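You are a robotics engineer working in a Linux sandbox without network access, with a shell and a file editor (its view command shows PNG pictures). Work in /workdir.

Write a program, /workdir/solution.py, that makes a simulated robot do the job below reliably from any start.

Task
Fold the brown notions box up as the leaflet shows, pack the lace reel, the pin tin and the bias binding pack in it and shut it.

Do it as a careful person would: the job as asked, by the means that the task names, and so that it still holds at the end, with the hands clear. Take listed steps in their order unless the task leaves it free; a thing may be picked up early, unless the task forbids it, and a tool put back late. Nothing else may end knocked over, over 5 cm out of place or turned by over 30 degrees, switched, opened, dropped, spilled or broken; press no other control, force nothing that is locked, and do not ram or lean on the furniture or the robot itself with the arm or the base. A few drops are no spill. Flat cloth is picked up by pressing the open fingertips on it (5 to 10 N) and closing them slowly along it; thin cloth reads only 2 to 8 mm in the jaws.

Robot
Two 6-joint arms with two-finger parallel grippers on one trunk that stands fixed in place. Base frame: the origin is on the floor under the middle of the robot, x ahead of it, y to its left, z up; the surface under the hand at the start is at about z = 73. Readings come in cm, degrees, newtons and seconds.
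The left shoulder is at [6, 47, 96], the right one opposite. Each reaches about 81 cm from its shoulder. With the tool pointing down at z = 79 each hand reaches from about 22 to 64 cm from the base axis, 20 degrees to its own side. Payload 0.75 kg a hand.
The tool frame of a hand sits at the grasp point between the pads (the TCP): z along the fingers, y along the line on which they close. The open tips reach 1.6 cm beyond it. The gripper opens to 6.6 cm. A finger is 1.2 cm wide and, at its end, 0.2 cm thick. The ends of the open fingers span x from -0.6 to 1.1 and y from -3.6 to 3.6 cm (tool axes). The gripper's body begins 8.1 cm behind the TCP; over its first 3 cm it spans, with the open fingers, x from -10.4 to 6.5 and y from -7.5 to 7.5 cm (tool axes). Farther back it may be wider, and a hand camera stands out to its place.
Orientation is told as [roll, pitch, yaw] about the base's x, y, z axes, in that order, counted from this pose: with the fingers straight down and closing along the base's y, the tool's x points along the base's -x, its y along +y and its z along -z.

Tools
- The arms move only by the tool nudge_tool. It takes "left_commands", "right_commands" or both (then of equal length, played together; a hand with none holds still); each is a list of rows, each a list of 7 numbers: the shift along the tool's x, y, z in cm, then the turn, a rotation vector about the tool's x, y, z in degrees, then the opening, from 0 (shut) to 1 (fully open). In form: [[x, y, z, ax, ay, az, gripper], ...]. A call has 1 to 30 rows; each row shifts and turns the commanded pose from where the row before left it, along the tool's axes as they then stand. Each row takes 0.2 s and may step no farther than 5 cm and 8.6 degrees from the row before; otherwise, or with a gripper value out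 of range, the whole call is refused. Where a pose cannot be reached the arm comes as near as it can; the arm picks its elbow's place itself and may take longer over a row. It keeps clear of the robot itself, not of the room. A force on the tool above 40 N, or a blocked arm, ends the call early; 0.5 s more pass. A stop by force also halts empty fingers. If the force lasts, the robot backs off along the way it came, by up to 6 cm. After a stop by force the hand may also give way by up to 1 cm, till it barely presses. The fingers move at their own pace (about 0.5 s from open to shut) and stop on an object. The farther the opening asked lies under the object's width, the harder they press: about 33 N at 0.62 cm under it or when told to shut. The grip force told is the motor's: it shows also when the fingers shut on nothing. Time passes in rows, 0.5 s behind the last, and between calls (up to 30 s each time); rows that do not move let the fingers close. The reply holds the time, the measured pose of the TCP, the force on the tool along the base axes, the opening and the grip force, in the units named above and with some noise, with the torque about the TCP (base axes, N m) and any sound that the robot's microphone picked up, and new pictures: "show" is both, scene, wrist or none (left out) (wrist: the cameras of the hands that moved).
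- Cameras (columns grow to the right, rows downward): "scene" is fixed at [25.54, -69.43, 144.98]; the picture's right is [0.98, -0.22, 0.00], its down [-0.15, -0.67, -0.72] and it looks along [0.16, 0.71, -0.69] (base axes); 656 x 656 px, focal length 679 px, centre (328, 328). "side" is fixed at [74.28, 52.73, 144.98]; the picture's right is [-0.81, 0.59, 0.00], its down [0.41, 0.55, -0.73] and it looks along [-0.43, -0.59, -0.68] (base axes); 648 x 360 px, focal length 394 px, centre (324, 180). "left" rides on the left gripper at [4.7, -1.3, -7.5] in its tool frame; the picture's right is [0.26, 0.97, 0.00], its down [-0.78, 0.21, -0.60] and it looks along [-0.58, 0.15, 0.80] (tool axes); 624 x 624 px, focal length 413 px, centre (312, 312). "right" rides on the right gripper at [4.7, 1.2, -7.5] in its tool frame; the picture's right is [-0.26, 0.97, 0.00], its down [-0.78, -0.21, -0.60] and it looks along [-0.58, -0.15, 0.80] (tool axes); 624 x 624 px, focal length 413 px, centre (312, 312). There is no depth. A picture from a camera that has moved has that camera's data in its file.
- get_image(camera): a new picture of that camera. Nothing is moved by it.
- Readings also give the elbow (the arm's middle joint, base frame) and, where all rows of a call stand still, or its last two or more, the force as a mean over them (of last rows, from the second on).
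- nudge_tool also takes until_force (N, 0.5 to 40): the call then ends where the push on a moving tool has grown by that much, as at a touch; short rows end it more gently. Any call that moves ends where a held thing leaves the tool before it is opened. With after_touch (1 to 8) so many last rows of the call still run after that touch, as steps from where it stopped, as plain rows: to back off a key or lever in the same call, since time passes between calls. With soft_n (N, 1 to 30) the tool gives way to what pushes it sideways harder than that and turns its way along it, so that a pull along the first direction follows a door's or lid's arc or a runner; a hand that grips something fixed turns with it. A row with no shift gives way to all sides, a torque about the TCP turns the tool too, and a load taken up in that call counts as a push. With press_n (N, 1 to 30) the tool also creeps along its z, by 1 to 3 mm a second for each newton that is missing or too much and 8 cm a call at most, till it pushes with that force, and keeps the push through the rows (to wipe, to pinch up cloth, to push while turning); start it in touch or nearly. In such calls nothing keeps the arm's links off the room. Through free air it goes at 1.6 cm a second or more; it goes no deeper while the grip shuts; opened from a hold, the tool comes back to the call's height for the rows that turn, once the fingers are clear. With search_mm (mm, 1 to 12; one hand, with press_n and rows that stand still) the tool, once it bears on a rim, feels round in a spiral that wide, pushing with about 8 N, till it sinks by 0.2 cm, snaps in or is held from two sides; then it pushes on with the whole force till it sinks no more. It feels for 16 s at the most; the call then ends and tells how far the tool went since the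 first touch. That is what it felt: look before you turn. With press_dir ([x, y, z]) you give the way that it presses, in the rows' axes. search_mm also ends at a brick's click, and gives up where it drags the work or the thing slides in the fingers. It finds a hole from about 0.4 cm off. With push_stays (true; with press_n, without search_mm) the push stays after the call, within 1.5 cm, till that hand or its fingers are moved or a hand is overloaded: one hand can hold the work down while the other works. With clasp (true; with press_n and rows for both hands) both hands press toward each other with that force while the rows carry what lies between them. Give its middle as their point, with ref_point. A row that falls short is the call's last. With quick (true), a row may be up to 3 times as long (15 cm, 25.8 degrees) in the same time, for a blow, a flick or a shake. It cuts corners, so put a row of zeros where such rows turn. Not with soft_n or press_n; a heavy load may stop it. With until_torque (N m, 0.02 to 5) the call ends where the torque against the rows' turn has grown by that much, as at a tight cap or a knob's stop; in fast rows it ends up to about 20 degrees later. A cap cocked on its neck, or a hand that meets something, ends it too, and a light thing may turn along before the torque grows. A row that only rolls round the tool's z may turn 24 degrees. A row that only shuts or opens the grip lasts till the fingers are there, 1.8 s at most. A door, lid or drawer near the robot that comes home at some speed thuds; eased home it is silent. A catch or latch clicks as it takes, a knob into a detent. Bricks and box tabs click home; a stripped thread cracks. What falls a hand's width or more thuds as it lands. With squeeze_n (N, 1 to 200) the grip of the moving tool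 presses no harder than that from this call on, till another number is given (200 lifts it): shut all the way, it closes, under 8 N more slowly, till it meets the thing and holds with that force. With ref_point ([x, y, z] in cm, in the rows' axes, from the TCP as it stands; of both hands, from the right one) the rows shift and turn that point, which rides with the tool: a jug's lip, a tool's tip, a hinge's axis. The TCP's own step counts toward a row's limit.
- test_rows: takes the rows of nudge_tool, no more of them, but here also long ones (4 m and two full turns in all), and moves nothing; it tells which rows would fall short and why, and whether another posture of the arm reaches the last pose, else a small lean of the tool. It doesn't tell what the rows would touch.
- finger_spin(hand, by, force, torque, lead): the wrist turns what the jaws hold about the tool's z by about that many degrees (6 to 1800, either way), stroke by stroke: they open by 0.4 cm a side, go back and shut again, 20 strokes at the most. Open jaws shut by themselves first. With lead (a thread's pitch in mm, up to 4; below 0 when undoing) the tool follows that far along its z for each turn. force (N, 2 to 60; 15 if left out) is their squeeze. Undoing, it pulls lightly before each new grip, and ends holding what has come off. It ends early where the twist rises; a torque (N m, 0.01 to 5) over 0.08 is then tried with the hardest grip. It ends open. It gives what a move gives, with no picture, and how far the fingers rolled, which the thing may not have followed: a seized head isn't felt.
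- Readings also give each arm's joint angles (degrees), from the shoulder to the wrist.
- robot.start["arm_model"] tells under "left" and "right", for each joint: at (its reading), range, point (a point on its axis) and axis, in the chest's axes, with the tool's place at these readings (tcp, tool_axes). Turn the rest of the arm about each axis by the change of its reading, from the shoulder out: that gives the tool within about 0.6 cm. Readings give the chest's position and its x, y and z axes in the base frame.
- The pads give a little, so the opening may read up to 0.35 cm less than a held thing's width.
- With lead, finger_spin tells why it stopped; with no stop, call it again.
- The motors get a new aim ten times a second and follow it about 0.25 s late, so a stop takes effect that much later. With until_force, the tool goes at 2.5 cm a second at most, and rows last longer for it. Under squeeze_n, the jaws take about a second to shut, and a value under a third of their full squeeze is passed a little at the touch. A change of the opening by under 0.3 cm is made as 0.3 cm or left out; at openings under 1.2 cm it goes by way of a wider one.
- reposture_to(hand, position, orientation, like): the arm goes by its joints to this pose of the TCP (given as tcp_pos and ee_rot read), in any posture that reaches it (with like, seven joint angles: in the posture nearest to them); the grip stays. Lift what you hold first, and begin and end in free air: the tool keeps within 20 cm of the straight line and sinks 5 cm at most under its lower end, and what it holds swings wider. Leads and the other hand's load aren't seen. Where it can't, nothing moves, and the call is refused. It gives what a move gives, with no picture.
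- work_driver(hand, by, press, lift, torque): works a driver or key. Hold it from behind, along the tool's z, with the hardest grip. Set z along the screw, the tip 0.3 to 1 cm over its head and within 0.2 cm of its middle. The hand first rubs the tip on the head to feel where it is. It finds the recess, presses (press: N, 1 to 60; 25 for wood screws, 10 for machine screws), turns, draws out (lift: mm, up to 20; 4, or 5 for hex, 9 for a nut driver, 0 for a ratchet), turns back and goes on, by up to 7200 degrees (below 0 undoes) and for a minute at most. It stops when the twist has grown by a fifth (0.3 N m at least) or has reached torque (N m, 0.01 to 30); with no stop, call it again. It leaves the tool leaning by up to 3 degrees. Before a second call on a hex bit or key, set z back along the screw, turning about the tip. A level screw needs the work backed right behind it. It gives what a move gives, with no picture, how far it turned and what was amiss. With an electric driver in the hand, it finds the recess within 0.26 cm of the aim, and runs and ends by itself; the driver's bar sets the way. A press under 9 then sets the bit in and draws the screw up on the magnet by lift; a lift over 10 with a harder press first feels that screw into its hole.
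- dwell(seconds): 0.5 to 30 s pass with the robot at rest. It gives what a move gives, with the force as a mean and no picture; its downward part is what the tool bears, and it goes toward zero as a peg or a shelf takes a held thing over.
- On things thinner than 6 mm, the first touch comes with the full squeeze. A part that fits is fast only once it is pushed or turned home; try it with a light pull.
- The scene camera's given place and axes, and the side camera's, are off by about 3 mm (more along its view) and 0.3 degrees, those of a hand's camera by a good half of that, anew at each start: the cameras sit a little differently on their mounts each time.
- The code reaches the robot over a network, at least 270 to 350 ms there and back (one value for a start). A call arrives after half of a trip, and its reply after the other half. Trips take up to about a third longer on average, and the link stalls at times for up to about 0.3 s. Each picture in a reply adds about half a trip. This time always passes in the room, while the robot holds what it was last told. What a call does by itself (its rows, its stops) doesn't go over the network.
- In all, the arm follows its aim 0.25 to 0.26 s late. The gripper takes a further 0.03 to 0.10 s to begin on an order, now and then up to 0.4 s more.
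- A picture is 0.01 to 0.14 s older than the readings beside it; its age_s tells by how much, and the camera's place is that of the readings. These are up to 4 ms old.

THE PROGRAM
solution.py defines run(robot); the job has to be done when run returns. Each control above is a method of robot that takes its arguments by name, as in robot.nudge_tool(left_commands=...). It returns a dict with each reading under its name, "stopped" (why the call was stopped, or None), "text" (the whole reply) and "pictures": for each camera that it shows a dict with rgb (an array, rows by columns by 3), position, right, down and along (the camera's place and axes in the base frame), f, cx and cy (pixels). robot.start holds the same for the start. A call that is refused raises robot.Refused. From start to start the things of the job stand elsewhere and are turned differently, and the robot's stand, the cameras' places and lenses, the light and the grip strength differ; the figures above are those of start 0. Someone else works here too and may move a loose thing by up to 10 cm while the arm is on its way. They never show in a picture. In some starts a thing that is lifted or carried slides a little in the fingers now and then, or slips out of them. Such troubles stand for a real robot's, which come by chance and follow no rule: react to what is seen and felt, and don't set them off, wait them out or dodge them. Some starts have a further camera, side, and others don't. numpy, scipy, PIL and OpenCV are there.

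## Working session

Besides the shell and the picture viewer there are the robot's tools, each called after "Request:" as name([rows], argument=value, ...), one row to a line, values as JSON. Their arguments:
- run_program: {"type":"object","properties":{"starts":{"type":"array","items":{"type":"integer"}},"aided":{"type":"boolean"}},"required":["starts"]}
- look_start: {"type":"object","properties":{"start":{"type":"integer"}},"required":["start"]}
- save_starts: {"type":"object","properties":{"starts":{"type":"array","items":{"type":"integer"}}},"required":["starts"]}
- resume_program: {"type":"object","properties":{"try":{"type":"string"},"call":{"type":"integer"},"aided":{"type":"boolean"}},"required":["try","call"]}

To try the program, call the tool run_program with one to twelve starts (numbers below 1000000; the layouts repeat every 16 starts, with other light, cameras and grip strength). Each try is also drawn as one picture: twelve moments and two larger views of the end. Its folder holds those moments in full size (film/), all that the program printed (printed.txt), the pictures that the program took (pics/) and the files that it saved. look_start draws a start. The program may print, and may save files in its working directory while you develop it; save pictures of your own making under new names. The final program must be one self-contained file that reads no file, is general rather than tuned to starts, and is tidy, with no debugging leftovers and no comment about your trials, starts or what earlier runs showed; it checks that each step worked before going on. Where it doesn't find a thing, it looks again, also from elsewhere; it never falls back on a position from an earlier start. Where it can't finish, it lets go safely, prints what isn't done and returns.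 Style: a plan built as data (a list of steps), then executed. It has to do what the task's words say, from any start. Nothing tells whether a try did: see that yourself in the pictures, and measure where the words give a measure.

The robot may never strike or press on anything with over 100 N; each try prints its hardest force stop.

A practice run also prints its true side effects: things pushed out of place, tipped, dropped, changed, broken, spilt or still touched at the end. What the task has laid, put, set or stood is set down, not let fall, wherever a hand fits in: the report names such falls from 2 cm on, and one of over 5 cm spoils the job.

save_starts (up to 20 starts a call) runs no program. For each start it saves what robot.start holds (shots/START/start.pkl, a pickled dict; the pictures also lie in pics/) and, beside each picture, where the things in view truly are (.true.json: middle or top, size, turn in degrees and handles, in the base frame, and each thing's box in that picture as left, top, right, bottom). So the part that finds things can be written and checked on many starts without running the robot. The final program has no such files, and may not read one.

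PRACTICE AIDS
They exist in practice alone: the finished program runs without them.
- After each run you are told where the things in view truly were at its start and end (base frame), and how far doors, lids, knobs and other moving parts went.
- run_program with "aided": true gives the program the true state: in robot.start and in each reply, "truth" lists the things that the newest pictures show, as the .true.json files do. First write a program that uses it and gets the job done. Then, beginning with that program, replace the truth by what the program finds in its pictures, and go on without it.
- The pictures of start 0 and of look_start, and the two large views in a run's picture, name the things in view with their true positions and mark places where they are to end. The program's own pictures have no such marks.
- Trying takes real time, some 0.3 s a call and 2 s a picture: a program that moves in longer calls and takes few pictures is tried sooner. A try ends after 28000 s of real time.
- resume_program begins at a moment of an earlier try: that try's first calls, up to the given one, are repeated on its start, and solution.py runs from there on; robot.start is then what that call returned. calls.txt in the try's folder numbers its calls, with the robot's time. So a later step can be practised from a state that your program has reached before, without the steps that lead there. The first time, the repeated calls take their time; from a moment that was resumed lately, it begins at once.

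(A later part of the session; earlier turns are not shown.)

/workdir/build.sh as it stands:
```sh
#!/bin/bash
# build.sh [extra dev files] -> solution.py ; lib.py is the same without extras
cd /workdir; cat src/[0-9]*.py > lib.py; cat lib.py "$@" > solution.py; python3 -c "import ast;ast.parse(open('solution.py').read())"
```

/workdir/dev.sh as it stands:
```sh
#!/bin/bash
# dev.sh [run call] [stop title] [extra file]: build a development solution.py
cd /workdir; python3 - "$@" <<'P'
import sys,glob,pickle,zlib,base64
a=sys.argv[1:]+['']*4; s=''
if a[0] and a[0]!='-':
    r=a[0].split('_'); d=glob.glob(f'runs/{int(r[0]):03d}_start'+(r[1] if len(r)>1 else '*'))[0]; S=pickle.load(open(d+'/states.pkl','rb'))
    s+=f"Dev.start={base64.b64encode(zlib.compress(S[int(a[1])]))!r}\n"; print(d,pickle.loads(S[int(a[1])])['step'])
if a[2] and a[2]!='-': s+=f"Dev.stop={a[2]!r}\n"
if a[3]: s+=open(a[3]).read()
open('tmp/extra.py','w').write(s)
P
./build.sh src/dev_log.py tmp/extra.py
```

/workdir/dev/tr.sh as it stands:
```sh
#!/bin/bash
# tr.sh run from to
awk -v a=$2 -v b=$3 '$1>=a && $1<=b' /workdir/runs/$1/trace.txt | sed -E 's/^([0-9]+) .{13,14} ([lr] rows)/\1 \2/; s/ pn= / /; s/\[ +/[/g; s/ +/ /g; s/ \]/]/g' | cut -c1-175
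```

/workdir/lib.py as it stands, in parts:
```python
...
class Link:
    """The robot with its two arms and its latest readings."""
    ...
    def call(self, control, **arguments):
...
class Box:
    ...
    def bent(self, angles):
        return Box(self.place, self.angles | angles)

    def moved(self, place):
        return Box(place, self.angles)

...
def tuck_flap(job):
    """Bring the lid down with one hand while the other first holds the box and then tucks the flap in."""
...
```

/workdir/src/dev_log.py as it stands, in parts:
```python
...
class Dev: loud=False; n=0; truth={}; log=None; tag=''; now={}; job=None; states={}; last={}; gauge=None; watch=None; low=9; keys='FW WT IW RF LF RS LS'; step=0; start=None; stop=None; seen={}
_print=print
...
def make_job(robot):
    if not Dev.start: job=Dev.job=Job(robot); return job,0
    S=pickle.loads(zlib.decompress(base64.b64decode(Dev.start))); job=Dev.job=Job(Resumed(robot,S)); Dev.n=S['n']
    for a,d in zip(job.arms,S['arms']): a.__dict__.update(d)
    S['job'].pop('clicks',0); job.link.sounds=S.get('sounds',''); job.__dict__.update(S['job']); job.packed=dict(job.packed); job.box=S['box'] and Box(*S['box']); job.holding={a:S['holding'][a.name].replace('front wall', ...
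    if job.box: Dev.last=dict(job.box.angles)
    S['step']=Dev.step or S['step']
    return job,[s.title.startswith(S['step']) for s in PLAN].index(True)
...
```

Request:
resume_program(try="113_start10", call=436, aided=true)

```text
start 10: the program ran to its end; ended at 1031 s after 35 calls; force stops 1, the hardest at 44 N; side effects: notions box lid is still touched; picture: runs/114_start10/film.png
truly, at the start (base frame, cm): brown notions box middle [46.2, 9.1, 73.1], turned 4.0 degrees; lace reel middle [58.4, 43.7, 73.9], turned 37.0 degrees; brown notions box inside top [46.2, 9.3, 73.3], turned 4.0 degrees; pin tin middle [54.8, -32.7, 73.9], turned -133.0 degrees; bias binding pack middle [39.4, 44.2, 73.8], turned -132.0 degrees; brown notions box left lid wing middle [35.0, 26.8, 73.1], turned to 0.0 degrees (shut 90.0, open 0.0); brown notions box lid middle [45.0, 27.2, 73.1], turned to -0.0 degrees (shut 90.0, open 0.0); brown notions box lid flap middle [44.4, 35.5, 73.1], turned to 0.0 degrees (shut 90.0, open 0.0); brown notions box left back ear middle [34.6, 17.6, 73.1], turned to 0.0 degrees (shut 90.0, open 0.0); brown notions box back wall middle [45.6, 18.4, 73.1], turned to -0.0 degrees (shut 90.0, open 0.0); brown notions box right lid wing middle [54.9, 28.2, 73.1], turned to 0.0 degrees (shut 90.0, open 0.0); brown notions box left front ear middle [35.9, -1.2, 73.1], turned to -0.0 degrees (shut 90.0, open 0.0); brown notions box right back ear middle [56.6, 19.1, 73.1], turned to 0.0 degrees (shut 90.0, open 0.0); brown notions box left side middle [35.2, 8.3, 73.1], turned to 0.0 degrees (shut 90.0, open 0.0); brown notions box inner wall middle [47.3, -5.6, 73.1], turned to 0.0 degrees (shut 90.0, open 0.0);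 brown notions box wall top middle [47.1, -3.0, 73.1], turned to -0.0 degrees (shut 90.0, open 0.0)
truly, at the end (base frame, cm): brown notions box middle [38.2, 0.2, 73.1], turned -1.0 degrees; lace reel middle [34.5, -2.2, 74.2], turned -49.0 degrees; brown notions box inside top [38.2, 0.4, 73.3], turned -1.0 degrees; pin tin middle [41.1, -1.8, 74.2], turned -60.0 degrees; bias binding pack middle [38.2, 3.4, 74.1], turned 179.0 degrees; brown notions box lid middle [38.2, 0.8, 79.3], turned to 77.3 degrees (shut 90.0, open 0.0); brown notions box wall top middle [38.0, -6.4, 77.9], turned to 91.7 degrees (shut 90.0, open 0.0); brown notions box back wall middle [38.4, 7.1, 75.6], turned to 90.5 degrees (shut 90.0, open 0.0); brown notions box lid flap middle [38.1, -5.6, 78.7], turned to 97.8 degrees (shut 90.0, open 0.0); brown notions box front wall middle [38.0, -6.7, 75.6], turned to 89.4 degrees (shut 90.0, open 0.0); brown notions box inner wall middle [38.1, -6.0, 75.6], turned to 87.4 degrees (shut 90.0, open 0.0); brown notions box left back ear middle [32.4, 6.9, 75.6], turned to 90.6 degrees (shut 90.0, open 0.0); brown notions box right back ear middle [44.3, 6.6, 75.5], turned to 90.4 degrees (shut 90.0, open 0.0); brown notions box left front ear middle [32.3, -6.2, 75.6], turned to 89.6 degrees (shut 90.0, open 0.0); brown notions box right front ear middle [43.8, -6.5, 75.6], turned to 89.6 degrees (shut 90.0, open 0.0); brown notions box left lid wing middle [29.9, 0.3, 77.6], turned to 87.6 degrees (shut 90.0, open 0.0)
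truly, parts that move: brown notions box left lid wing turns from 90 (shut) to 0 (open) degrees: 0 at the start, 0 to 159.2 on the way, 87.6 at the end; brown notions box lid turns from 90 (shut) to 0 (open) degrees: -0 at the start, -0.9 to 77.3 on the way, 77.3 at the end; brown notions box lid flap turns from 90 (shut) to 0 (open) degrees: 0 at the start, 0 to 118.7 on the way, 97.8 at the end; brown notions box left back ear turns from 90 (shut) to 0 (open) degrees: 0 at the start, -16.4 to 157 on the way, 90.6 at the end; brown notions box back wall turns from 90 (shut) to 0 (open) degrees: -0 at the start, -1.1 to 90.6 on the way, 90.5 at the end; brown notions box right lid wing turns from 90 (shut) to 0 (open) degrees: 0 at the start, 0 to 169.9 on the way, 94.1 at the end; brown notions box left front ear turns from 90 (shut) to 0 (open) degrees: -0 at the start, -16.3 to 152 on the way, 89.6 at the end; brown notions box right back ear turns from 90 (shut) to 0 (open) degrees: 0 at the start, -12 to 156.3 on the way, 90.4 at the end
  455 BW=90.6 LID=63.5 FL=56.6 LW=87.4 WT=91.7 38.2 0.3 73.1  l [-0.1  0.4  7.9][-0.2  6.3  5.1] F=[-3.  7. 20.] g=0 r [ 0.  -9.3  6.4] F=[ -8. -12.   0.] g=0
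  457 BW=90.5 LID=63.5 FL=70.6 LW=87.4 WT=91.7 38.2 0.3 73.1  l [-0.1  0.4  7.9][-0.2  6.3  5. ] F=[-2.  6. 19.] g=0 r [ 0.  -8.8  5.6] F=[ -7. -12.   1.] g=0
  459 BW=90.6 LID=63.5 FL=92.7 LW=87.4 WT=91.7 38.2 0.3 73.1  l [-0.1  0.4  7.9][-0.2  6.3  5. ] F=[-5. 10. 19.] g=0 r [-0.1 -7.2  5.5] F=[ 8.  4. -0.] g=0
  461 BW=90.6 LID=63.5 FL=104.0 LW=87.4 WT=91.7 38.2 0.3 73.1  l [-0.1  0.4  7.9][-0.2  6.2  5. ] F=[-5. 11. 20.] g=0 r [-0.3 -6.1  5.4] F=[11.  8. -8.] g=0
  463 BW=90.6 LID=63.9 FL=115.8 LW=87.4 WT=91.7 38.2 0.3 73.1  l [-0.1  0.3  7.9][-0.2  6.2  5.1] F=[-7. 12. 18.] g=0 r [-0.5 -5.2  5.5] F=[10.  8. -8.] g=0
  465 BW=90.6 LID=69.3 FL=118.4 LW=87.5 WT=91.7 38.2 0.2 73.1  l [-0.1  0.1  7.3][-0.2  6.2  5. ] F=[-6. 11. 19.] g=0 r [-0.6 -5.2  5.3] F=[ 10.   5. -10.] g=0
  467 BW=90.5 LID=75.3 FL=114.8 LW=87.6 WT=91.7 38.2 0.2 73.1  l [-0.1 -0.2  6.6][-0.2  6.2  5. ] F=[-5. 13. 20.] g=0 r [-0.5 -5.6  5.2] F=[ 10.   5. -10.] g=0
  469 BW=90.5 LID=76.2 FL=98.0 LW=87.6 WT=91.7 38.2 0.2 73.1  l [-0.1 -0.2  6.5][-0.2  6.2  5. ] F=[-6. 11. 21.] g=0 r [ 0.  -6.6  5.2] F=[ 6.  4. -7.] g=0
  471 BW=90.5 LID=77.3 FL=97.8 LW=87.6 WT=91.7 38.2 0.2 73.1  l [-0.1 -0.2  6.4][-0.2  6.2  5. ] F=[-5. 10. 20.] g=0 r [  0.1 -10.8   5.9] F=[ 7.  6. -7.] g=0
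436:shut the lid #471 t=1030 [38.2  0.3 -0.8] [0.  0.1 0.2] BW=42/90! LID=35/77! LW=81/88! FL=55/98!
stop at 471
```

```bash
cd /workdir && cat > tmp/x2.py <<'E'
def run(robot):
    for cam in ('scene','side','right','left'):
        r=robot.get_image(camera=cam)
        t=r['truth']; t=t.get('things',t) if isinstance(t,dict) else t
        _print(cam,[(x['name'][17:],x.get('now'),x.get('centre')) for x in t if 'notions' in x['name'] and any(k in x['name']+'$' for k in ('lid','back wall','box$','wall top','side'))])
E
./dev.sh - - - tmp/x2.py; sed -n 452,458p runs/113_start10/calls.txt | cut -c1-200
```

```text
452 1012.8 s nudge_tool
453 1014.7 s nudge_tool
454 1018.4 s nudge_tool
455 1020.1 s nudge_tool
456 1021.9 s nudge_tool
457 1023.1 s nudge_tool
458 1025.6 s nudge_tool
```

Request:
resume_program(try="113_start10", call=454, aided=true)

```text
start 10: the program ran to its end; ended at 1021 s after 4 calls; force stops 0; side effects: notions box lid is still touched; notions box flap is still touched; picture: runs/115_start10/film.png
truly, at the start (base frame, cm): brown notions box middle [46.2, 9.1, 73.1], turned 4.0 degrees; lace reel middle [58.4, 43.7, 73.9], turned 37.0 degrees; brown notions box inside top [46.2, 9.3, 73.3], turned 4.0 degrees; pin tin middle [54.8, -32.7, 73.9], turned -133.0 degrees; bias binding pack middle [39.4, 44.2, 73.8], turned -132.0 degrees; brown notions box left lid wing middle [35.0, 26.8, 73.1], turned to 0.0 degrees (shut 90.0, open 0.0); brown notions box lid middle [45.0, 27.2, 73.1], turned to -0.0 degrees (shut 90.0, open 0.0); brown notions box lid flap middle [44.4, 35.5, 73.1], turned to 0.0 degrees (shut 90.0, open 0.0); brown notions box left back ear middle [34.6, 17.6, 73.1], turned to 0.0 degrees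 (shut 90.0, open 0.0); brown notions box back wall middle [45.6, 18.4, 73.1], turned to -0.0 degrees (shut 90.0, open 0.0); brown notions box right lid wing middle [54.9, 28.2, 73.1], turned to 0.0 degrees (shut 90.0, open 0.0); brown notions box left front ear middle [35.9, -1.2, 73.1], turned to -0.0 degrees (shut 90.0, open 0.0); brown notions box right back ear middle [56.6, 19.1, 73.1], turned to 0.0 degrees (shut 90.0, open 0.0); brown notions box left side middle [35.2, 8.3, 73.1], turned to 0.0 degrees (shut 90.0, open 0.0); brown notions box inner wall middle [47.3, -5.6, 73.1], turned to 0.0 degrees (shut 90.0, open 0.0); brown notions box wall top middle [47.1, -3.0, 73.1], turned to -0.0 degrees (shut 90.0, open 0.0)
truly, at the end (base frame, cm): brown notions box lid flap middle [38.3, -5.5, 80.1], turned to 92.2 degrees (shut 90.0, open 0.0); brown notions box wall top middle [38.3, -6.2, 77.9], turned to 91.5 degrees (shut 90.0, open 0.0); brown notions box lid middle [38.3, 1.1, 80.0], turned to 71.0 degrees (shut 90.0, open 0.0); brown notions box front wall middle [38.3, -6.6, 75.6], turned to 90.5 degrees (shut 90.0, open 0.0); brown notions box inner wall middle [38.3, -5.8, 75.6], turned to 87.6 degrees (shut 90.0, open 0.0); brown notions box back wall middle [38.4, 7.2, 75.6], turned to 90.8 degrees (shut 90.0, open 0.0); brown notions box left lid wing middle [30.0, 0.3, 78.3], turned to 87.4 degrees (shut 90.0, open 0.0); brown notions box right lid wing middle [46.4, 0.1, 78.3], turned to 94.1 degrees (shut 90.0, open 0.0); brown notions box left side middle [29.7, 0.4, 75.6], turned to 89.4 degrees (shut 90.0, open 0.0); brown notions box right side middle [47.0, 0.2, 75.6], turned to 90.0 degrees (shut 90.0, open 0.0); box leaflet middle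 [72.1, 15.3, 86.3], turned -86.0 degrees
truly, parts that move: brown notions box left lid wing turns from 90 (shut) to 0 (open) degrees: 0 at the start, 0 to 87.4 on the way, 87.4 at the end; brown notions box lid turns from 90 (shut) to 0 (open) degrees: -0 at the start, -0.9 to 71 on the way, 71 at the end; brown notions box lid flap turns from 90 (shut) to 0 (open) degrees: 0 at the start, 0 to 92.2 on the way, 92.2 at the end; brown notions box left back ear turns from 90 (shut) to 0 (open) degrees: 0 at the start, 0 to 97.7 on the way, 97 at the end; brown notions box back wall turns from 90 (shut) to 0 (open) degrees: -0 at the start, -0 to 90.9 on the way, 90.8 at the end; brown notions box right lid wing turns from 90 (shut) to 0 (open) degrees: 0 at the start, 0 to 94.1 on the way, 94.1 at the end; brown notions box left front ear turns from 90 (shut) to 0 (open) degrees: -0 at the start, -0 to 90.1 on the way, 90 at the end; brown notions box right back ear turns from 90 (shut) to 0 (open) degrees: 0 at the start, 0 to 97.7 on the way, 96.8 at the end
scene [('', None, [38.3, 0.3, 73.1]), (' inside', None, None), (' lid flap', 92.1, [38.3, -5.5, 80.1]), (' wall top', 91.5, [38.3, -6.2, 77.9]), (' lid', 71.0, [38.3, 1.1, 80.0]), (' back wall', 90.8, [38.4, 7.2, 75.6]), (' left lid wing', 87.4, [30.0, 0.3, 78.3]), (' right lid wing', 94.1, [46.4, 0.2, 78.3])]
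side [('', None, [38.3, 0.3, 73.1]), (' inside', None, None), (' wall top', 91.5, [38.3, -6.2, 77.9]), (' lid', 71.0, [38.3, 1.1, 80.0]), (' back wall', 90.8, [38.4, 7.2, 75.6]), (' left lid wing', 87.4, [30.0, 0.3, 78.3]), (' right lid wing', 94.1, [46.4, 0.2, 78.3]), (' left side', 89.4, [29.7, 0.4, 75.6])]
right [('', None, [38.3, 0.3, 73.1]), (' inside', None, None), (' lid flap', 92.2, [38.3, -5.5, 80.1]), (' wall top', 91.5, [38.3, -6.2, 77.9]), (' lid', 71.0, [38.3, 1.1, 80.0]), (' back wall', 90.8, [38.4, 7.2, 75.6]), (' left lid wing', 87.4, [30.0, 0.3, 78.3]), (' right lid wing', 94.1, [46.4, 0.2, 78.3])]
left [(' lid flap', 92.2, [38.3, -5.5, 80.1]), (' wall top', 91.5, [38.3, -6.2, 77.9]), (' lid', 71.0, [38.3, 1.1, 80.0]), (' back wall', 90.8, [38.4, 7.2, 75.6]), (' left lid wing', 87.4, [30.0, 0.3, 78.3]), (' right lid wing', 94.1, [46.4, 0.1, 78.3]), (' left side', 89.4, [29.7, 0.4, 75.6]), (' right side', 90.0, [47.0, 0.2, 75.6])]
```

```bash
cd /workdir && ls runs/115_start10/pics | tail; python3 - <<'E'
from PIL import Image
import glob
fs=sorted(glob.glob('/workdir/runs/115_start10/pics/*.png'))[-4:]
o=Image.new('RGB',(1200,1200))
for i,f in enumerate(fs):
    im=Image.open(f).convert('RGB')
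    if 'side' in f: im=im.crop((300,50,500,250))
    if 'scene' in f: im=im.crop((130,150,380,400))
    o.paste(im.resize((600,600),Image.BICUBIC),(600*(i%2),600*(i//2)))
o.save('/workdir/tmp/s.png')
E
```

```text
514_scene.json
514_scene.png
515_side.json
515_side.png
516_right.json
516_right.png
517_left.json
517_left.png
```

View /workdir/tmp/s.png

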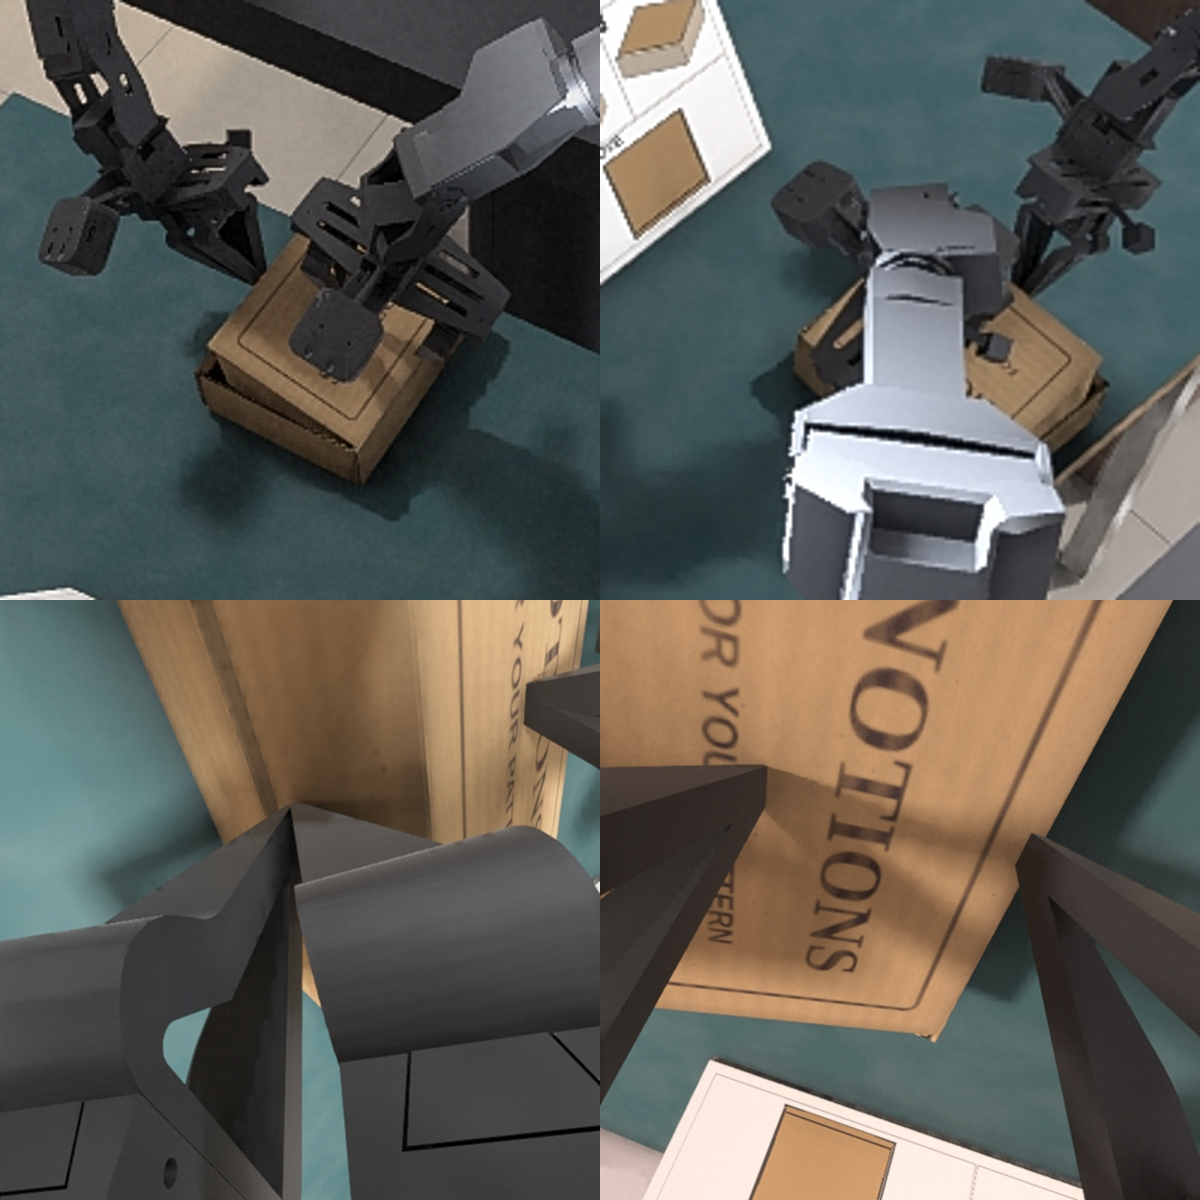

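```bash
cd /workdir && cat > tmp/x3.py <<'E'
Dev.loud=True
KROWS=8
def run(robot):
    job,_=make_job(robot); S=pickle.loads(zlib.decompress(base64.b64decode(Dev.start)))
    job.box=job.box.moved([38.2,0.1,-0.5]).bent({'back wall':26,'lid':-1,'flap':48})
    g=globals(); g['inspect_lid']=g['inspect_inside']=lambda *a,**k:None
    real=Link.call; st={'on':False}
    def fake(self,control,**kw):
        if 'left_commands' in kw and 'right_commands' in kw:
            for k in('left_commands','right_commands'): kw[k]=kw[k][:KROWS]
            Link.call=real; Dev.watch='shut'; Dev.tag='shut'; Dev.low=20; Dev.keys='BW LID FL LW RW LS RS WT FW LB RB'
            r=real(self,control,**kw); _print(r['text'][:900]); job.link.call('get_image',camera='right'); job.link.call('get_image',camera='side'); raise Stop
        return {'stopped':None,'text':''}
    Link.call=fake
    try: tuck_flap(job)
    except Stop: pass
E
./dev.sh 113_10 436 - tmp/x3.py
```

```text
runs/113_start10 shut the lid
```

Request:
resume_program(try="113_start10", call=453, aided=true)

```text
start 10: the program ran to its end; ended at 1019 s after 4 calls; force stops 0; side effects: notions box lid is still touched; notions box flap is still touched; picture: runs/116_start10/film.png
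truly, at the start (base frame, cm): brown notions box middle [46.2, 9.1, 73.1], turned 4.0 degrees; lace reel middle [58.4, 43.7, 73.9], turned 37.0 degrees; brown notions box inside top [46.2, 9.3, 73.3], turned 4.0 degrees; pin tin middle [54.8, -32.7, 73.9], turned -133.0 degrees; bias binding pack middle [39.4, 44.2, 73.8], turned -132.0 degrees; brown notions box left lid wing middle [35.0, 26.8, 73.1], turned to 0.0 degrees (shut 90.0, open 0.0); brown notions box lid middle [45.0, 27.2, 73.1], turned to -0.0 degrees (shut 90.0, open 0.0); brown notions box lid flap middle [44.4, 35.5, 73.1], turned to 0.0 degrees (shut 90.0, open 0.0); brown notions box left back ear middle [34.6, 17.6, 73.1], turned to 0.0 degrees (shut 90.0, open 0.0); brown notions box back wall middle [45.6, 18.4, 73.1], turned to -0.0 degrees (shut 90.0, open 0.0); brown notions box right lid wing middle [54.9, 28.2, 73.1], turned to 0.0 degrees (shut 90.0, open 0.0); brown notions box left front ear middle [35.9, -1.2, 73.1], turned to -0.0 degrees (shut 90.0, open 0.0); brown notions box right back ear middle [56.6, 19.1, 73.1], turned to 0.0 degrees (shut 90.0, open 0.0); brown notions box left side middle [35.2, 8.3, 73.1], turned to 0.0 degrees (shut 90.0, open 0.0); brown notions box inner wall middle [47.3, -5.6, 73.1], turned to 0.0 degrees (shut 90.0, open 0.0); brown notions box wall top middle [47.1, -3.0, 73.1], turned to -0.0 degrees (shut 90.0, open 0.0)
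truly, at the end (base frame, cm): brown notions box middle [38.2, 0.2, 73.1], turned -1.0 degrees; lace reel middle [34.5, -2.2, 74.2], turned -49.0 degrees; brown notions box inside top [38.2, 0.4, 73.3], turned -1.0 degrees; pin tin middle [41.1, -1.8, 74.2], turned -60.0 degrees; bias binding pack middle [38.2, 3.4, 74.1], turned 179.0 degrees; brown notions box wall top middle [38.1, -6.4, 77.9], turned to 91.5 degrees (shut 90.0, open 0.0); brown notions box lid flap middle [38.1, -5.3, 81.8], turned to 90.9 degrees (shut 90.0, open 0.0); brown notions box lid middle [38.2, 1.3, 80.7], turned to 63.3 degrees (shut 90.0, open 0.0); brown notions box front wall middle [38.1, -6.7, 75.6], turned to 89.4 degrees (shut 90.0, open 0.0); brown notions box inner wall middle [38.1, -6.0, 75.6], turned to 87.6 degrees (shut 90.0, open 0.0); brown notions box back wall middle [38.3, 7.1, 75.6], turned to 90.8 degrees (shut 90.0, open 0.0); brown notions box left front ear middle [32.3, -6.2, 75.6], turned to 89.6 degrees (shut 90.0, open 0.0); brown notions box left back ear middle [32.3, 6.6, 75.6], turned to 97.7 degrees (shut 90.0, open 0.0); brown notions box right back ear middle [44.3, 6.3, 75.5], turned to 97.7 degrees (shut 90.0, open 0.0); brown notions box left lid wing middle [29.9, 0.4, 79.3], turned to 87.3 degrees (shut 90.0, open 0.0); brown notions box right lid wing middle [46.3, 0.1, 79.3], turned to 94.1 degrees (shut 90.0, open 0.0)
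truly, parts that move: brown notions box left lid wing turns from 90 (shut) to 0 (open) degrees: 0 at the start, 0 to 87.3 on the way, 87.3 at the end; brown notions box lid turns from 90 (shut) to 0 (open) degrees: -0 at the start, -0.9 to 63.5 on the way, 63.3 at the end; brown notions box lid flap turns from 90 (shut) to 0 (open) degrees: 0 at the start, 0 to 90.9 on the way, 90.9 at the end; brown notions box left back ear turns from 90 (shut) to 0 (open) degrees: 0 at the start, 0 to 97.7 on the way, 97.7 at the end; brown notions box back wall turns from 90 (shut) to 0 (open) degrees: -0 at the start, -0 to 90.9 on the way, 90.8 at the end; brown notions box right lid wing turns from 90 (shut) to 0 (open) degrees: 0 at the start, 0 to 94.1 on the way, 94.1 at the end; brown notions box left front ear turns from 90 (shut) to 0 (open) degrees: -0 at the start, -0 to 90 on the way, 89.6 at the end; brown notions box right back ear turns from 90 (shut) to 0 (open) degrees: 0 at the start, 0 to 97.7 on the way, 97.7 at the end
  438 BW=90.8 LID=63.3 FL=90.6 LW=87.3 RW=94.1 WT=91.5 FW=89.4 LB=97.7 RB=97.7 38.2 0.2 73.1  l [-0.2  0.3  8. ][-0.3  6.2  5.1] F=[ 1.  6. 23.] g=0 r [-0.  -7.3  4.7] F=[10.  6. -6.] g=0
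time_s: 1017.3
left_tcp_pos: [37.54, 4.19, 80.81]
left_ee_rot: [-23.8, -0.5, -1.1]
left_ft_force: [1.3, 5.8, 23.2]
left_torque: [0.79, 0.57, 0.02]
left_width: 6.53
left_gripper_force: 0.1
left_joint angles: [47.8, 36.4, 0.0, 89.4, 25.6, 39.0, 28.6]
left_elbow: [21.22, 30.3, 116.59]
right_tcp_pos: [38.11, -7.63, 79.52]
right_ee_rot: [11.9, 2.3, -5.7]
right_ft_force: [10.5, 6.0, -6.5]
right_torque: [-0.24, 0.11, 0.08]
right_width: 0.0
right_gripper_force: 0.0
right_joint angles: [47.3, 37.9, 0.0, 86.5, 12.2, 48.0, 45.6]
right_elbow: [21.7, -30.01, 116.01]
left joints allow a turn about the tool's z of: [200.0, -140.0]
right joints allow a turn about the tool's z of: [130.0, -220.0]
chest position: [-0.02, -0.0, 96.01]
chest axes: [[1.0, 0.0, 0.0003], [0.0, 1.0, 0.0], [-0.0003, 0.0, 1.0]]
stops so far: 1, the hardest at 44 N
```

```bash
cd /workdir && cat src/70_front.py
```

```text
# ---------------------------------------------------------------------------------- holding the blank

HOLD = 16.0


def pressing(arm, point, force=(0, 0, 0), direction=None):
    """Both open fingertips on a point of the card, with the hand leaning away from the other one."""
    def plan(lean):
        axes = leaning(bearing(arm, point) if direction is None else direction, lean)
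        return [fingertip(point, axes, corner=low_corner(axes), force=force).opened(OPEN)]

    return plan(least_lean(arm, plan, sorted(range(0, 50, 3), key=lambda lean: abs(lean - 25))))[0]


def hold_lid(job):
    """Press the far end of the flat lid on the table, so that the blank stays where it is."""
    arm, point = job.back, job.box.point("flap", 0, 26.5, SKIN)
    if job.holding.get(arm) != "flap" or arm.reading("ft_force")[2] < HOLD - 4:
        arm.drifted |= job.holding.get(arm) == "flap"
        arm.travel(pressing(arm, point).raised(1), 78)
        arm.go(pressing(arm, point), pressing(arm, point, HOLD * UP), step=1)
        job.holding[arm] = "flap"


def slide_blank(job):
    """Slide the blank to its station under the fingertips of both hands. The one that goes farther presses harder."""
    if job.back not in job.holding:
        look(job, job.back, job.box.point("lid", 0, 20), distance=24)
    start, wanted = job.box, job.front_station - job.box.place
    wanted[2] = wrap(wanted[2])
    size = np.linalg.norm(wanted * [1, 1, 0.2])
    change, shares, tracks = wanted * min(1 / job.traction, 1 + 2.5 / size), np.linspace(0, 1, 5), {}
    for arm, v in ((job.back, 20), (job.front, -5 if start["left side"] + start["right side"] < 10 else 1)):
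        u = min(span(6, 1), key=lambda u: abs(u) + 3 * max(0, 34 - start.point("floor", u, v)[0]))
        tracks[arm] = [start.moved(start.place + share * change).point("floor", u, v, SKIN) for share in shares]
    ways, longest = {}, max(np.linalg.norm(points[-1] - points[0]) for points in tracks.values())
    for arm, points in tracks.items():
        directions, shift = bearing(arm, points[2]) + (shares - 0.5) * change[2], points[-1] - points[0]
        force = 5 + 9 * np.linalg.norm(shift) / longest
        sliding = force * (UP - 0.55 * shift / max(0.5, np.linalg.norm(shift)))
        first, last = (partial(pressing, arm, points[end], direction=directions[end]) for end in (0, -1))
        ways[arm] = [first(), first(force * UP), *map(partial(pressing, arm), points, [sliding] * 5, directions),
                     *[last(sliding)] * 3, last(HOLD * UP)]
        job.holding.pop(arm, None)
        arm.travel(first().raised(1.0), 81)
    job.link.move(ways, step=1.2)
    job.holding[job.back] = "lid"
    job.box = start.moved(start.place + wanted)
    look(job, job.front, job.box.point("floor", 0, -5), distance=25)
    meant = tracks[job.front][-1] - tracks[job.front][0]
    made = job.box.point("floor", u, v) - start.point("floor", u, v)
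    job.traction = np.clip(made @ meant / (meant @ meant + 0.01), 0.4, 1)


def stands_at(job, place, slack=1.0):
    error = job.box.place - place
    return abs(error[0]) < 0.6 * slack and abs(error[1]) < 1.2 * slack and abs(wrap(error[2])) < 4 * slack


def hold_blank(job, slack=2.5):
    """Hold the blank, after bringing it back to its station if it has strayed."""
    for _ in range(3):
        if not stands_at(job, job.front_station, 1 if job.troubled else slack):
            slide_blank(job)
    hold_lid(job)


# ---------------------------------------------------------------------------------- creases on the table

INNER, OUTER = -1, 1


class Crease:
    """A hand at work on a crease that lies level. The jaws close across the crease, the tool rolls
    about it, inward, and it leans along it as far as the reach asks for."""

    def __init__(self, box, arm, name, shift=np.zeros(3), rolls=(0, 25, 52)):
        origin, outward = box.hinge(name)
        self.origin, self.outward = origin + shift, unit(outward * [1, 1, 0])
        self.sense = 1 if tool_axes(-UP, self.outward)[:, 0] @ (arm.shoulder - origin) > 0 else -1
        self.length = PANELS[name].length

        def plan(lean):
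            self.lean = lean
            return [self.aim(self.point(2, 0), -4)] + [self.aim(self.polar(90 + roll, 3), roll) for roll in rolls]

        self.lean = least_lean(arm, plan)

    def axes(self, roll):
        return (turn(np.cross(self.outward, UP) * roll) @ tool_axes(-UP, self.sense * self.outward)
                @ turn(-Y * self.lean))

    def point(self, out, up):
        return self.origin + out * self.outward + up * UP

    def polar(self, angle, radius, gap=0.0):
        """The point of a panel at this angle, a gap off its middle plane on the outer side."""
        return self.point(radius * cos(angle) + gap * sin(angle), radius * sin(angle) - gap * cos(angle))

    def aim(self, point, roll, width=0.0, finger=0, force=(0, 0, 0)):
        return fingertip(point, self.axes(roll), width, finger * self.sense, 0.6 * (self.lean > 0), force)

    def planted(self, roll, width, out, up, opening=None, inward=0.0):
        """The inner fingertip over the card's face, with the arm pushing inward."""
        aim = self.aim(self.point(out, SKIN + up), roll, width, INNER, inward * self.outward)
        return aim if opening is None else aim.opened(opening)

    def tip_heights(self, arm):
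        """How high the inner and the outer fingertip truly are."""
        position, axes, width, _ = arm.pose()
        return [(position + axes @ [0.6 * (self.lean > 0), finger * self.sense * width / 2, TIP])[2]
                for finger in (INNER, OUTER)]


def catch_flat_edge(arm, crease):
    """Set one fingertip on the card and the other on the table against the panel's edge, and squeeze."""
    def outer(roll, width, beyond):
        return crease.aim(crease.point(crease.length + beyond, SKIN + 0.1), roll, width, OUTER)

    touching = crease.planted(1, OPEN, crease.length + 0.45 - OPEN, 0.3)
    arm.travel(touching.raised(1.2), 76)
    arm.go(touching, step=0.6)
    arm.steady = True
    arm.press(5, *[touching] * 5)
    card, roll = crease.tip_heights(arm)[0], -4.5
    arm.press(3, *[outer(roll, OPEN, 0.45)] * 6)
    table = crease.tip_heights(arm)[1]
    arm.press(3, *[outer(roll, OPEN - 0.4, -0.2)] * 4)
    for attempt in range(5):
        inner_gap, outer_gap = np.subtract(crease.tip_heights(arm), (card, table))
        if attempt and inner_gap < 0.01 and outer_gap < 0.07:
            break
        roll += np.degrees((inner_gap - max(0, outer_gap - 0.04)) / OPEN) + 0.15 * (inner_gap > 0)
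        arm.press(16, *[outer(roll, OPEN - 0.4, -0.1)] * 5)
    width = OPEN - 0.6
    out, up = crease.length - 0.4 - width, 0.1 - width * sin(roll)
    arm.press(20, *[crease.planted(roll, width, out, up, width - 0.5, 6)] * 4, squeeze_n=12)
    return roll, out, up


def catch_raised_edge(arm, crease, angle):
    """Set one fingertip on the card and the other finger against the panel's raised edge, and squeeze."""
    roll = max(-1, np.degrees((crease.length * sin(angle) - 1.1) / OPEN))
    out, up = crease.length * cos(angle) + 0.45 - OPEN, 0.3
    touching = crease.planted(roll, OPEN, out, up)
    arm.travel(touching.raised(2.2), 77)
    arm.go(touching, step=0.6)
    arm.steady = True
    arm.press(15, *[touching] * 6)
    arm.press(15, *[crease.planted(roll, OPEN - 0.6, out, up, OPEN - 1.2, 6)] * 4, squeeze_n=12)
    return roll, out, up


def pinch_up(job, arm, name, crease, angle):
    """Lift a panel's edge by rolling the hand about a fingertip that holds the card down behind the crease."""
    flat = angle < 3
    roll, out, up = catch_flat_edge(arm, crease) if flat else catch_raised_edge(arm, crease, angle)
    goal, width = min(max(44, angle + 48), 70), arm.width + 0.1
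    behind = width - crease.length * cos(angle)

    def chord(angle):
        along, across = behind + crease.length * cos(angle), crease.length * sin(angle)
        return np.hypot(along, across) - 0.1, atan(across, along)

    offset = roll - chord(angle)[1]
    for half in np.split(np.linspace(angle, goal, 17)[1:], 2):
        arm.press(20, *(crease.planted(offset + slope, width, out, up + 0.2 * sin(offset + slope),
                                       chord(half[-1])[0] - 0.6, 6) for width, slope in map(chord, half)))
    roll, width, arm.steady = offset + chord(goal)[1], arm.width, False
    arm.go(crease.planted(roll, width, out, up + 0.2, width - 0.5), *[crease.planted(roll, width + 0.5, out, up + 0.2)] * 2,
           crease.planted(roll, width + 0.5, out, up + 1.5), crease.planted(roll, OPEN, -1, up + 2.5),
           crease.planted(0, OPEN, -1, 5.5))
    job.box = job.box.bent({name: sprung_back(goal - 4)})


def sprung_back(angle):
    """Roughly where a crease comes to rest that has been bent this far."""
    return 0.585 * (angle - 13)


def let_go(arm, lift=4.0):
    """Open slowly, so that the card springs back without a jerk, and lift."""
    aim = arm.aim().free()
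    arm.go(*(aim.opened(width) for width in (2, 3, 4.5, 6, OPEN)), aim.opened(OPEN).raised(lift))


def take_by_faces(arm, crease, angle, roll):
    """Shut the jaws on a half raised panel, which stands it up along the fingers. Gives the grip's depth."""
    depth = min(2.4, (crease.length * sin(angle) - 0.45) / cos(roll))

    def closing(angle, play=0.0):
        edge, slope = crease.polar(angle, crease.length, SKIN), angle - roll
        width = min(depth * cos(slope) + 0.3, (crease.length * cos(slope) + 0.35) * sin(slope)) / sin(slope)
        tip = edge + crease.origin - crease.polar(90 + roll, depth)
        aim = crease.aim(tip + play * crease.outward, roll, width + 2 * play, OUTER)
        return aim if play else aim.opened(width - 0.3 if width > 1.6 else 0)

    arm.travel(closing(angle, 1.1), 80)
    arm.go(*map(closing, np.linspace(angle, 90 + roll, 9)), *[closing(90 + roll)] * 2, squeeze_n=30)
    return depth


def bend_over(job, arm, name, crease, angle):
    """Take a half raised panel by its faces and bend it well past upright."""
    depth = take_by_faces(arm, crease, angle, 0)
    rolls = [*range(0, 51, 10), *range(40, -1, -10)]
    arm.go(*(crease.aim(crease.polar(90 + roll, crease.length - depth), roll) for roll in rolls), squeeze_n=200)
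    let_go(arm)
    job.box = job.box.bent({name: sprung_back(138)})


def crush(job, arm, name, crease, angle):
    """Push a raised side down inward with the shut fingertips, as far as its ears allow."""
    def pushing(angle, gap, force=0.0):
        return crease.aim(crease.polar(angle, 4.2, SKIN + gap), 0, force=force * (crease.polar(angle, 0, 1) - crease.origin))

    arm.travel(pushing(angle, 1.3), 81)
    arm.go(*(pushing(angle, 0.3, 3) for angle in (90, 105, 120, 135)), step=1)
    arm.press(18, *[pushing(142, 0.1, 4)] * 8, way=-0.8 * UP - 0.6 * crease.outward, push_stays=False)
    arm.go(*(pushing(angle, 1) for angle in (135, 120, 105, 90, 80)), pushing(75, 2), pushing(75, 2).raised(3), step=1)
    job.box = job.box.bent({name: sprung_back(150)})


def raise_side(job, name):
    """Take a side one stage further toward upright."""
    close_to_body = job.box[name] < 24 and job.box.hinge(name)[0][0] < 29.05
    hold_blank(job, 1 if close_to_body else 2.5)
    arm = job.front

    def crease():
        return Crease(job.box, arm, name, -2 * job.box.backward)

    def inspect():
        ears = [ear for ear in PANELS if PANELS[ear].parent == name and job.box[name] > 70]
        look(job, arm, crease().point(1, 1), name, *ears, axes=crease().axes(22 * (job.box[name] > 50)), distance=24)

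    if job.box[name] < 3:
        inspect()
    angle = job.box[name]
    (pinch_up if angle < 24 else bend_over if angle < 55 else crush)(job, arm, name, crease(), angle)
    inspect()


def finger_reach(axes, way, depth):
    """How far the shut fingers stand out from their tip in a direction, down to a depth from the tip."""
    x, y, z = way @ axes
    return max(abs(x) * (0.6 + 0.33 * d) + abs(y) * (0.2 + 0.43 * d) - z * d for d in (0, depth))


def ear_point(box, name, distance, height, gap):
    """A point by an ear, at a distance from its hinge and a height above the floor."""
    return box.outside(name, distance, gap, height * np.sign(PANELS[name].hinge[0] * PANELS[name].outward[1]))


def turn_ear(job, arm, name):
    """Take an ear by its faces and turn it in, far enough for it to spring back to about square."""
    box = job.box.bent({PANELS[name].parent: 87})
    angles = np.linspace(box[name], 152 if "front" in name else 160, 21)

    def holding(lean, sense, angle, width=0.0):
        bent = box.bent({name: angle})
        ahead, point = bent.frame(name)[0] @ PANELS[name].outward, ear_point(bent, name, 4.1, 2.8, -SKIN)
        axes = leaning(atan(ahead[1], ahead[0]), min(lean, 12)) @ turn(UP * sense)
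        return fingertip(point, turn(heading(bearing(arm, point) - 90) * max(0, lean - 12)) @ axes).opened(width)

    holding = partial(holding, *least_lean(
        arm, lambda choice: [holding(*choice, angle) for angle in angles],
        itertools.product((0, 6, 12, 15, 18, 21), (180, 0)), 58.3))
    arm.travel(holding(angles[0], 4.5), 81)
    arm.go(*[holding(angles[0])] * 4, *map(holding, angles), holding(angles[-1]), spin=8.2, squeeze_n=200)
    arm.go(*map(holding, np.linspace(angles[-1], 90, 10)), *[holding(90, 2.5)] * 3, holding(90, 2.5).raised(4), spin=8.2)
    job.box = job.box.bent({name: sprung_back(angles[-1])})


def sweep_ear(job, arm, name):
    """Push a half folded ear right back against its side with the shut fingertips."""
    box = job.box

    def pushing(lean, angle, gap=0.0, force=0.0):
        bent = box.bent({name: angle})
        axes = arm_axes(arm, box.outside(name, 0), lean)
        reach = finger_reach(axes, bent.normal(name), 1.4)
        return fingertip(ear_point(bent, name, 3.6, 3.1, reach + gap), axes, force=-force * bent.normal(name))

    lean = least_lean(arm, lambda lean: [pushing(lean, angle) for angle in (box[name], 90, 170)], stretch=57.5)
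    arm.travel(pushing(lean, box[name], 1.0))
    arm.go(*(pushing(lean, angle, 0, 1.5) for angle in np.linspace(box[name], 176, 10)), pushing(lean, 176, 0, 5),
           *(pushing(lean, angle, 0.3) for angle in np.linspace(176, 90, 6)), pushing(lean, 80, 1.0), step=1.5)
    job.box = box.bent({name: sprung_back(172)})


def fold_ear(job, name):
    hold_blank(job)
    arm = job.front
    turn_ear(job, arm, name)
    look(job, arm, job.box.outside(name, 4), PANELS[name].parent, name, distance=26, swing=100)
```

```bash
cd /workdir && dev/tr.sh 113_start10 76 82; echo; dev/tr.sh 113_start12 116 122; echo; dev/tr.sh 113_start3 147 153; echo; dev/tr.sh 113_start6 84 89; dev/tr.sh 113_start6 96 100; echo; dev/tr.sh 113_start12 328 333; grep -n "lay the blank" runs/113_start6/log.txt | cut -c1-120
```

```text
76 r rows=7 tip=[28.99 -20.67 87.08] off=[0.06 0.04 0.02] rot=[-0.2 -0.2 0.1] F=[6. 7. -2.] w=6.6 g=0.0 
78 r rows=4 tip=[28.1 -16.21 75.69] off=[-0.18 -0.17 -0.18] rot=[-0.2 0. 0.3] F=[-3. -5. 3.] w=6.6 g=0.0 
79 r rows=4 tip=[28.09 -16.12 73.58] off=[-0.19 -0.08 -0.1] rot=[-0.2 0.3 -0.1] F=[-1. -1. 3.] w=6.6 g=0.0 
80 r rows=6 pn=15.0 tip=[28.09 -16.09 73.37] off=[-0.19 -0.05 -0.31] rot=[-0.2 0.3 -1.3] F=[-5. -7. 12.] w=6.53 g=0.0 
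81 r rows=5 pn=15.0 tip=[28.42 -16.1 73.38] off=[-0.16 -0.06 -0.29] rot=[0.1 0.1 -1.3] F=[2. 1. -0.] w=5.54 g=0.6 stopped in row 2 (left hand): the force 
82 l rows=2 tip=[39.25 12.47 73.57] off=[-0.09 0.32 0.03] rot=[-0.1 0.4 0.3] F=[-10. 12. 24.] w=6.58 g=0.1 

116 r rows=4 pn=3.0 tip=[27.99 -15.97 73.06] off=[-0.04 0.04 -0.58] rot=[-0.1 0.1 -0.7] F=[-3. -4. 6.] w=6.32 g=3.9 
117 r rows=5 pn=16.0 tip=[28.01 -15.98 73.06] off=[0.08 0.02 -0.59] rot=[-0. 0.1 -0.7] F=[-3. -4. 11.] w=6.32 g=4.0 
118 r rows=5 pn=20.0 tip=[28.17 -15.99 73.06] off=[0.02 0.01 -0.59] rot=[-0. 0.1 -0.5] F=[-11. -6. 16.] w=6.28 g=12.3 
119 r rows=8 pn=20.0 tip=[28.36 -16.02 74.04] off=[0.2 -0.03 -0.61] rot=[-0. -0.3 -0.4] F=[-17. -12. 23.] w=6.12 g=11.3 
120 r rows=8 pn=20.0 tip=[28.72 -15.99 74.87] off=[0.05 0.01 -0.67] rot=[0.1 -0.1 0.3] F=[-16. -10. 22.] w=5.56 g=5.6 
121 r rows=13 tip=[28.39 -15.88 75.01] off=[2.01 0.11 -4.04] rot=[-0.1 32.6 -0.6] F=[-1. 1. 4.] w=5.92 g=0.0 stopped in row 4 (left hand): the force 
122 l rows=2 tip=[38.61 12.25 73.68] off=[-0.04 0.2 0.17] rot=[0.1 0.1 0.3] F=[-7. 8. 28.] w=6.56 g=0.0 

147 r rows=4 tip=[49.36 -16.18 73.73] off=[-0.07 0.07 -0.02] rot=[0.3 -0.1 0.2] F=[1. 0. 4.] w=6.59 g=0.0 
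148 r rows=6 pn=15.0 tip=[49.38 -16.16 73.5] off=[-0.05 0.09 -0.25] rot=[0.3 -0.2 0.5] F=[-8. -6. 17.] w=6.59 g=0.8 
149 r rows=5 pn=15.0 tip=[49.31 -16.13 73.51] off=[0.17 0.12 -0.22] rot=[0.3 -0.6 0.4] F=[8. 2. 16.] w=6.12 g=9.5 
150 r rows=8 pn=20.0 tip=[49.02 -16.15 74.44] off=[0.07 0.11 -0.3] rot=[-0.2 -0.2 0.5] F=[0. -4. 22.] w=5.93 g=10.5 
151 r rows=8 pn=20.0 tip=[48.95 -16.17 75.03] off=[0.64 0.07 -0.51] rot=[0.5 -1.4 0.2] F=[2. -7. 18.] w=4.76 g=0.1 
152 r rows=14 tip=[48.74 -16.07 74.84] off=[-2.29 0.19 -4.35] rot=[-0. -41.1 0.7] F=[-2. -2. 5.] w=4.17 g=0.1 stopped in row 2 (right hand): the force 
153 l rows=2 tip=[39.38 12.11 73.56] off=[0.12 -0.04 0.01] rot=[-0.3 0.3 1.2] F=[0. -1. 17.] w=6.59 g=0.1 

84 r rows=6 tip=[32.87 -36.69 86.07] off=[-0.01 -0. 0.01] rot=[0.1 0.2 -0.] F=[2. 1. 6.] w=6.59 g=0.1 
86 r rows=6 tip=[37.89 -34.75 74.36] off=[-0.09 -0.06 -0.06] rot=[0. 0.2 -0.2] F=[3. 1. 4.] w=6.59 g=0.0 
87 l rows=19 tip=[44.71 -11.24 74.68] off=[-0.31 0.22 -0.01] rot=[0.4 0.3 -0.2] F=[-10. 12. 5.] w=6.59 g=0.2 
88 l rows=30 tip=[45.1 -11.31 74.38] off=[6.27 -26.39 0.56] rot=[-16.4 -13.2 -16.9] F=[-10. 12. 6.] w=6.59 g=0.1 stopped in row 8 (right hand): the force 
88 r rows=30 tip=[37.88 -34.36 73.54] off=[-0.64 -25.44 0.1] rot=[-7.7 9.5 -16.7] F=[4. 4. 2.] w=6.59 g=0.0 stopped in row 8 (right hand): the force 
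89 l rows=8 tip=[44.34 -10.23 77.62] off=[0.24 -0.63 0.98] rot=[-1.2 -0.7 0.1] F=[11. -16. -6.] w=6.59 g=0.0 
97 r rows=6 tip=[38.18 -34.5 74.46] off=[-0.04 -0.14 0.03] rot=[-0. 0.2 -0.5] F=[2. -0. 2.] w=6.59 g=0.1 
98 l rows=5 tip=[44.98 -10.85 74.72] off=[-0.01 0.18 0.02] rot=[0.4 -0.1 -0.3] F=[-9. 12. 5.] w=6.59 g=0.1 
99 l rows=30 tip=[45.21 -10.79 74.36] off=[6.37 -25.88 0.55] rot=[-16.3 -13.1 -16.] F=[-9. 13. 5.] w=6.59 g=0.1 stopped in row 8 (right hand): the force 
99 r rows=30 tip=[38.18 -33.93 73.56] off=[-0.34 -25.03 0.11] rot=[-7.3 9.2 -16.] F=[2. 3. 2.] w=6.59 g=0.0 stopped in row 8 (right hand): the force 
100 l rows=8 tip=[44.39 -9.72 77.57] off=[0.19 -0.62 0.95] rot=[-1.2 -0.8 -0.1] F=[11. -16. -8.] w=6.59 g=0.1 

328 r rows=4 tip=[38.27 -13.11 78.12] off=[-0.09 -0.03 -0.03] rot=[-0.1 -0.1 0.1] F=[-2. -0. 24.] w=0.0 g=17.9 
329 r rows=3 tip=[38.27 -13.08 78.11] off=[-0.09 -0.01 -0.04] rot=[0. -0.1 0.1] F=[2. 3. 31.] w=0.0 g=17.7 
330 r rows=7 tip=[38.29 -13.27 81.09] off=[-0.06 -0.19 -0.06] rot=[-0.3 0.1 0.1] F=[0. 0. -6.] w=0.0 g=18.1 
331 l rows=10 tip=[38.39 19.6 74.67] off=[-0.2 0.2 0.18] rot=[0. -0.2 -0.2] F=[2. -1. 4.] w=6.6 g=0.0 
332 l rows=5 tip=[38.21 19.7 73.66] off=[-0.36 0.29 0.18] rot=[0.4 0.2 -0.8] F=[-2. 1. 4.] w=6.6 g=0.1 stopped in row 5 (left hand): the force 
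333 r rows=2 tip=[38.63 -12.86 81.89] off=[0.27 0.2 0.74] rot=[0.4 -0.6 0.2] F=[2. 1. -7.] w=0.0 g=17.4 
6:83:lay the blank ready #88 t=151 [ 43.3 -15.9 162.9] [-0.2 -0.5 -0.1]
7:lay the blank ready: stopped in row 8 (right hand): the force on the tool passed its limit at 44 N (the readings are f
9:94:lay the blank ready #99 t=171 [ 43.4 -15.5 163.6] [-0.2 -0.5 -0.4]
10:lay the blank ready: stopped in row 8 (right hand): the force on the tool passed its limit at 43 N (the readings are 
11:105:lay the blank ready #114 t=201 [ 40.3   8.7 179.1] [ 0.  -0.4 -0.9]
12:114:lay the blank ready #121 t=216 [ 38.7  11.1 180.2] [ 0.  -0.3 -0.8]
```

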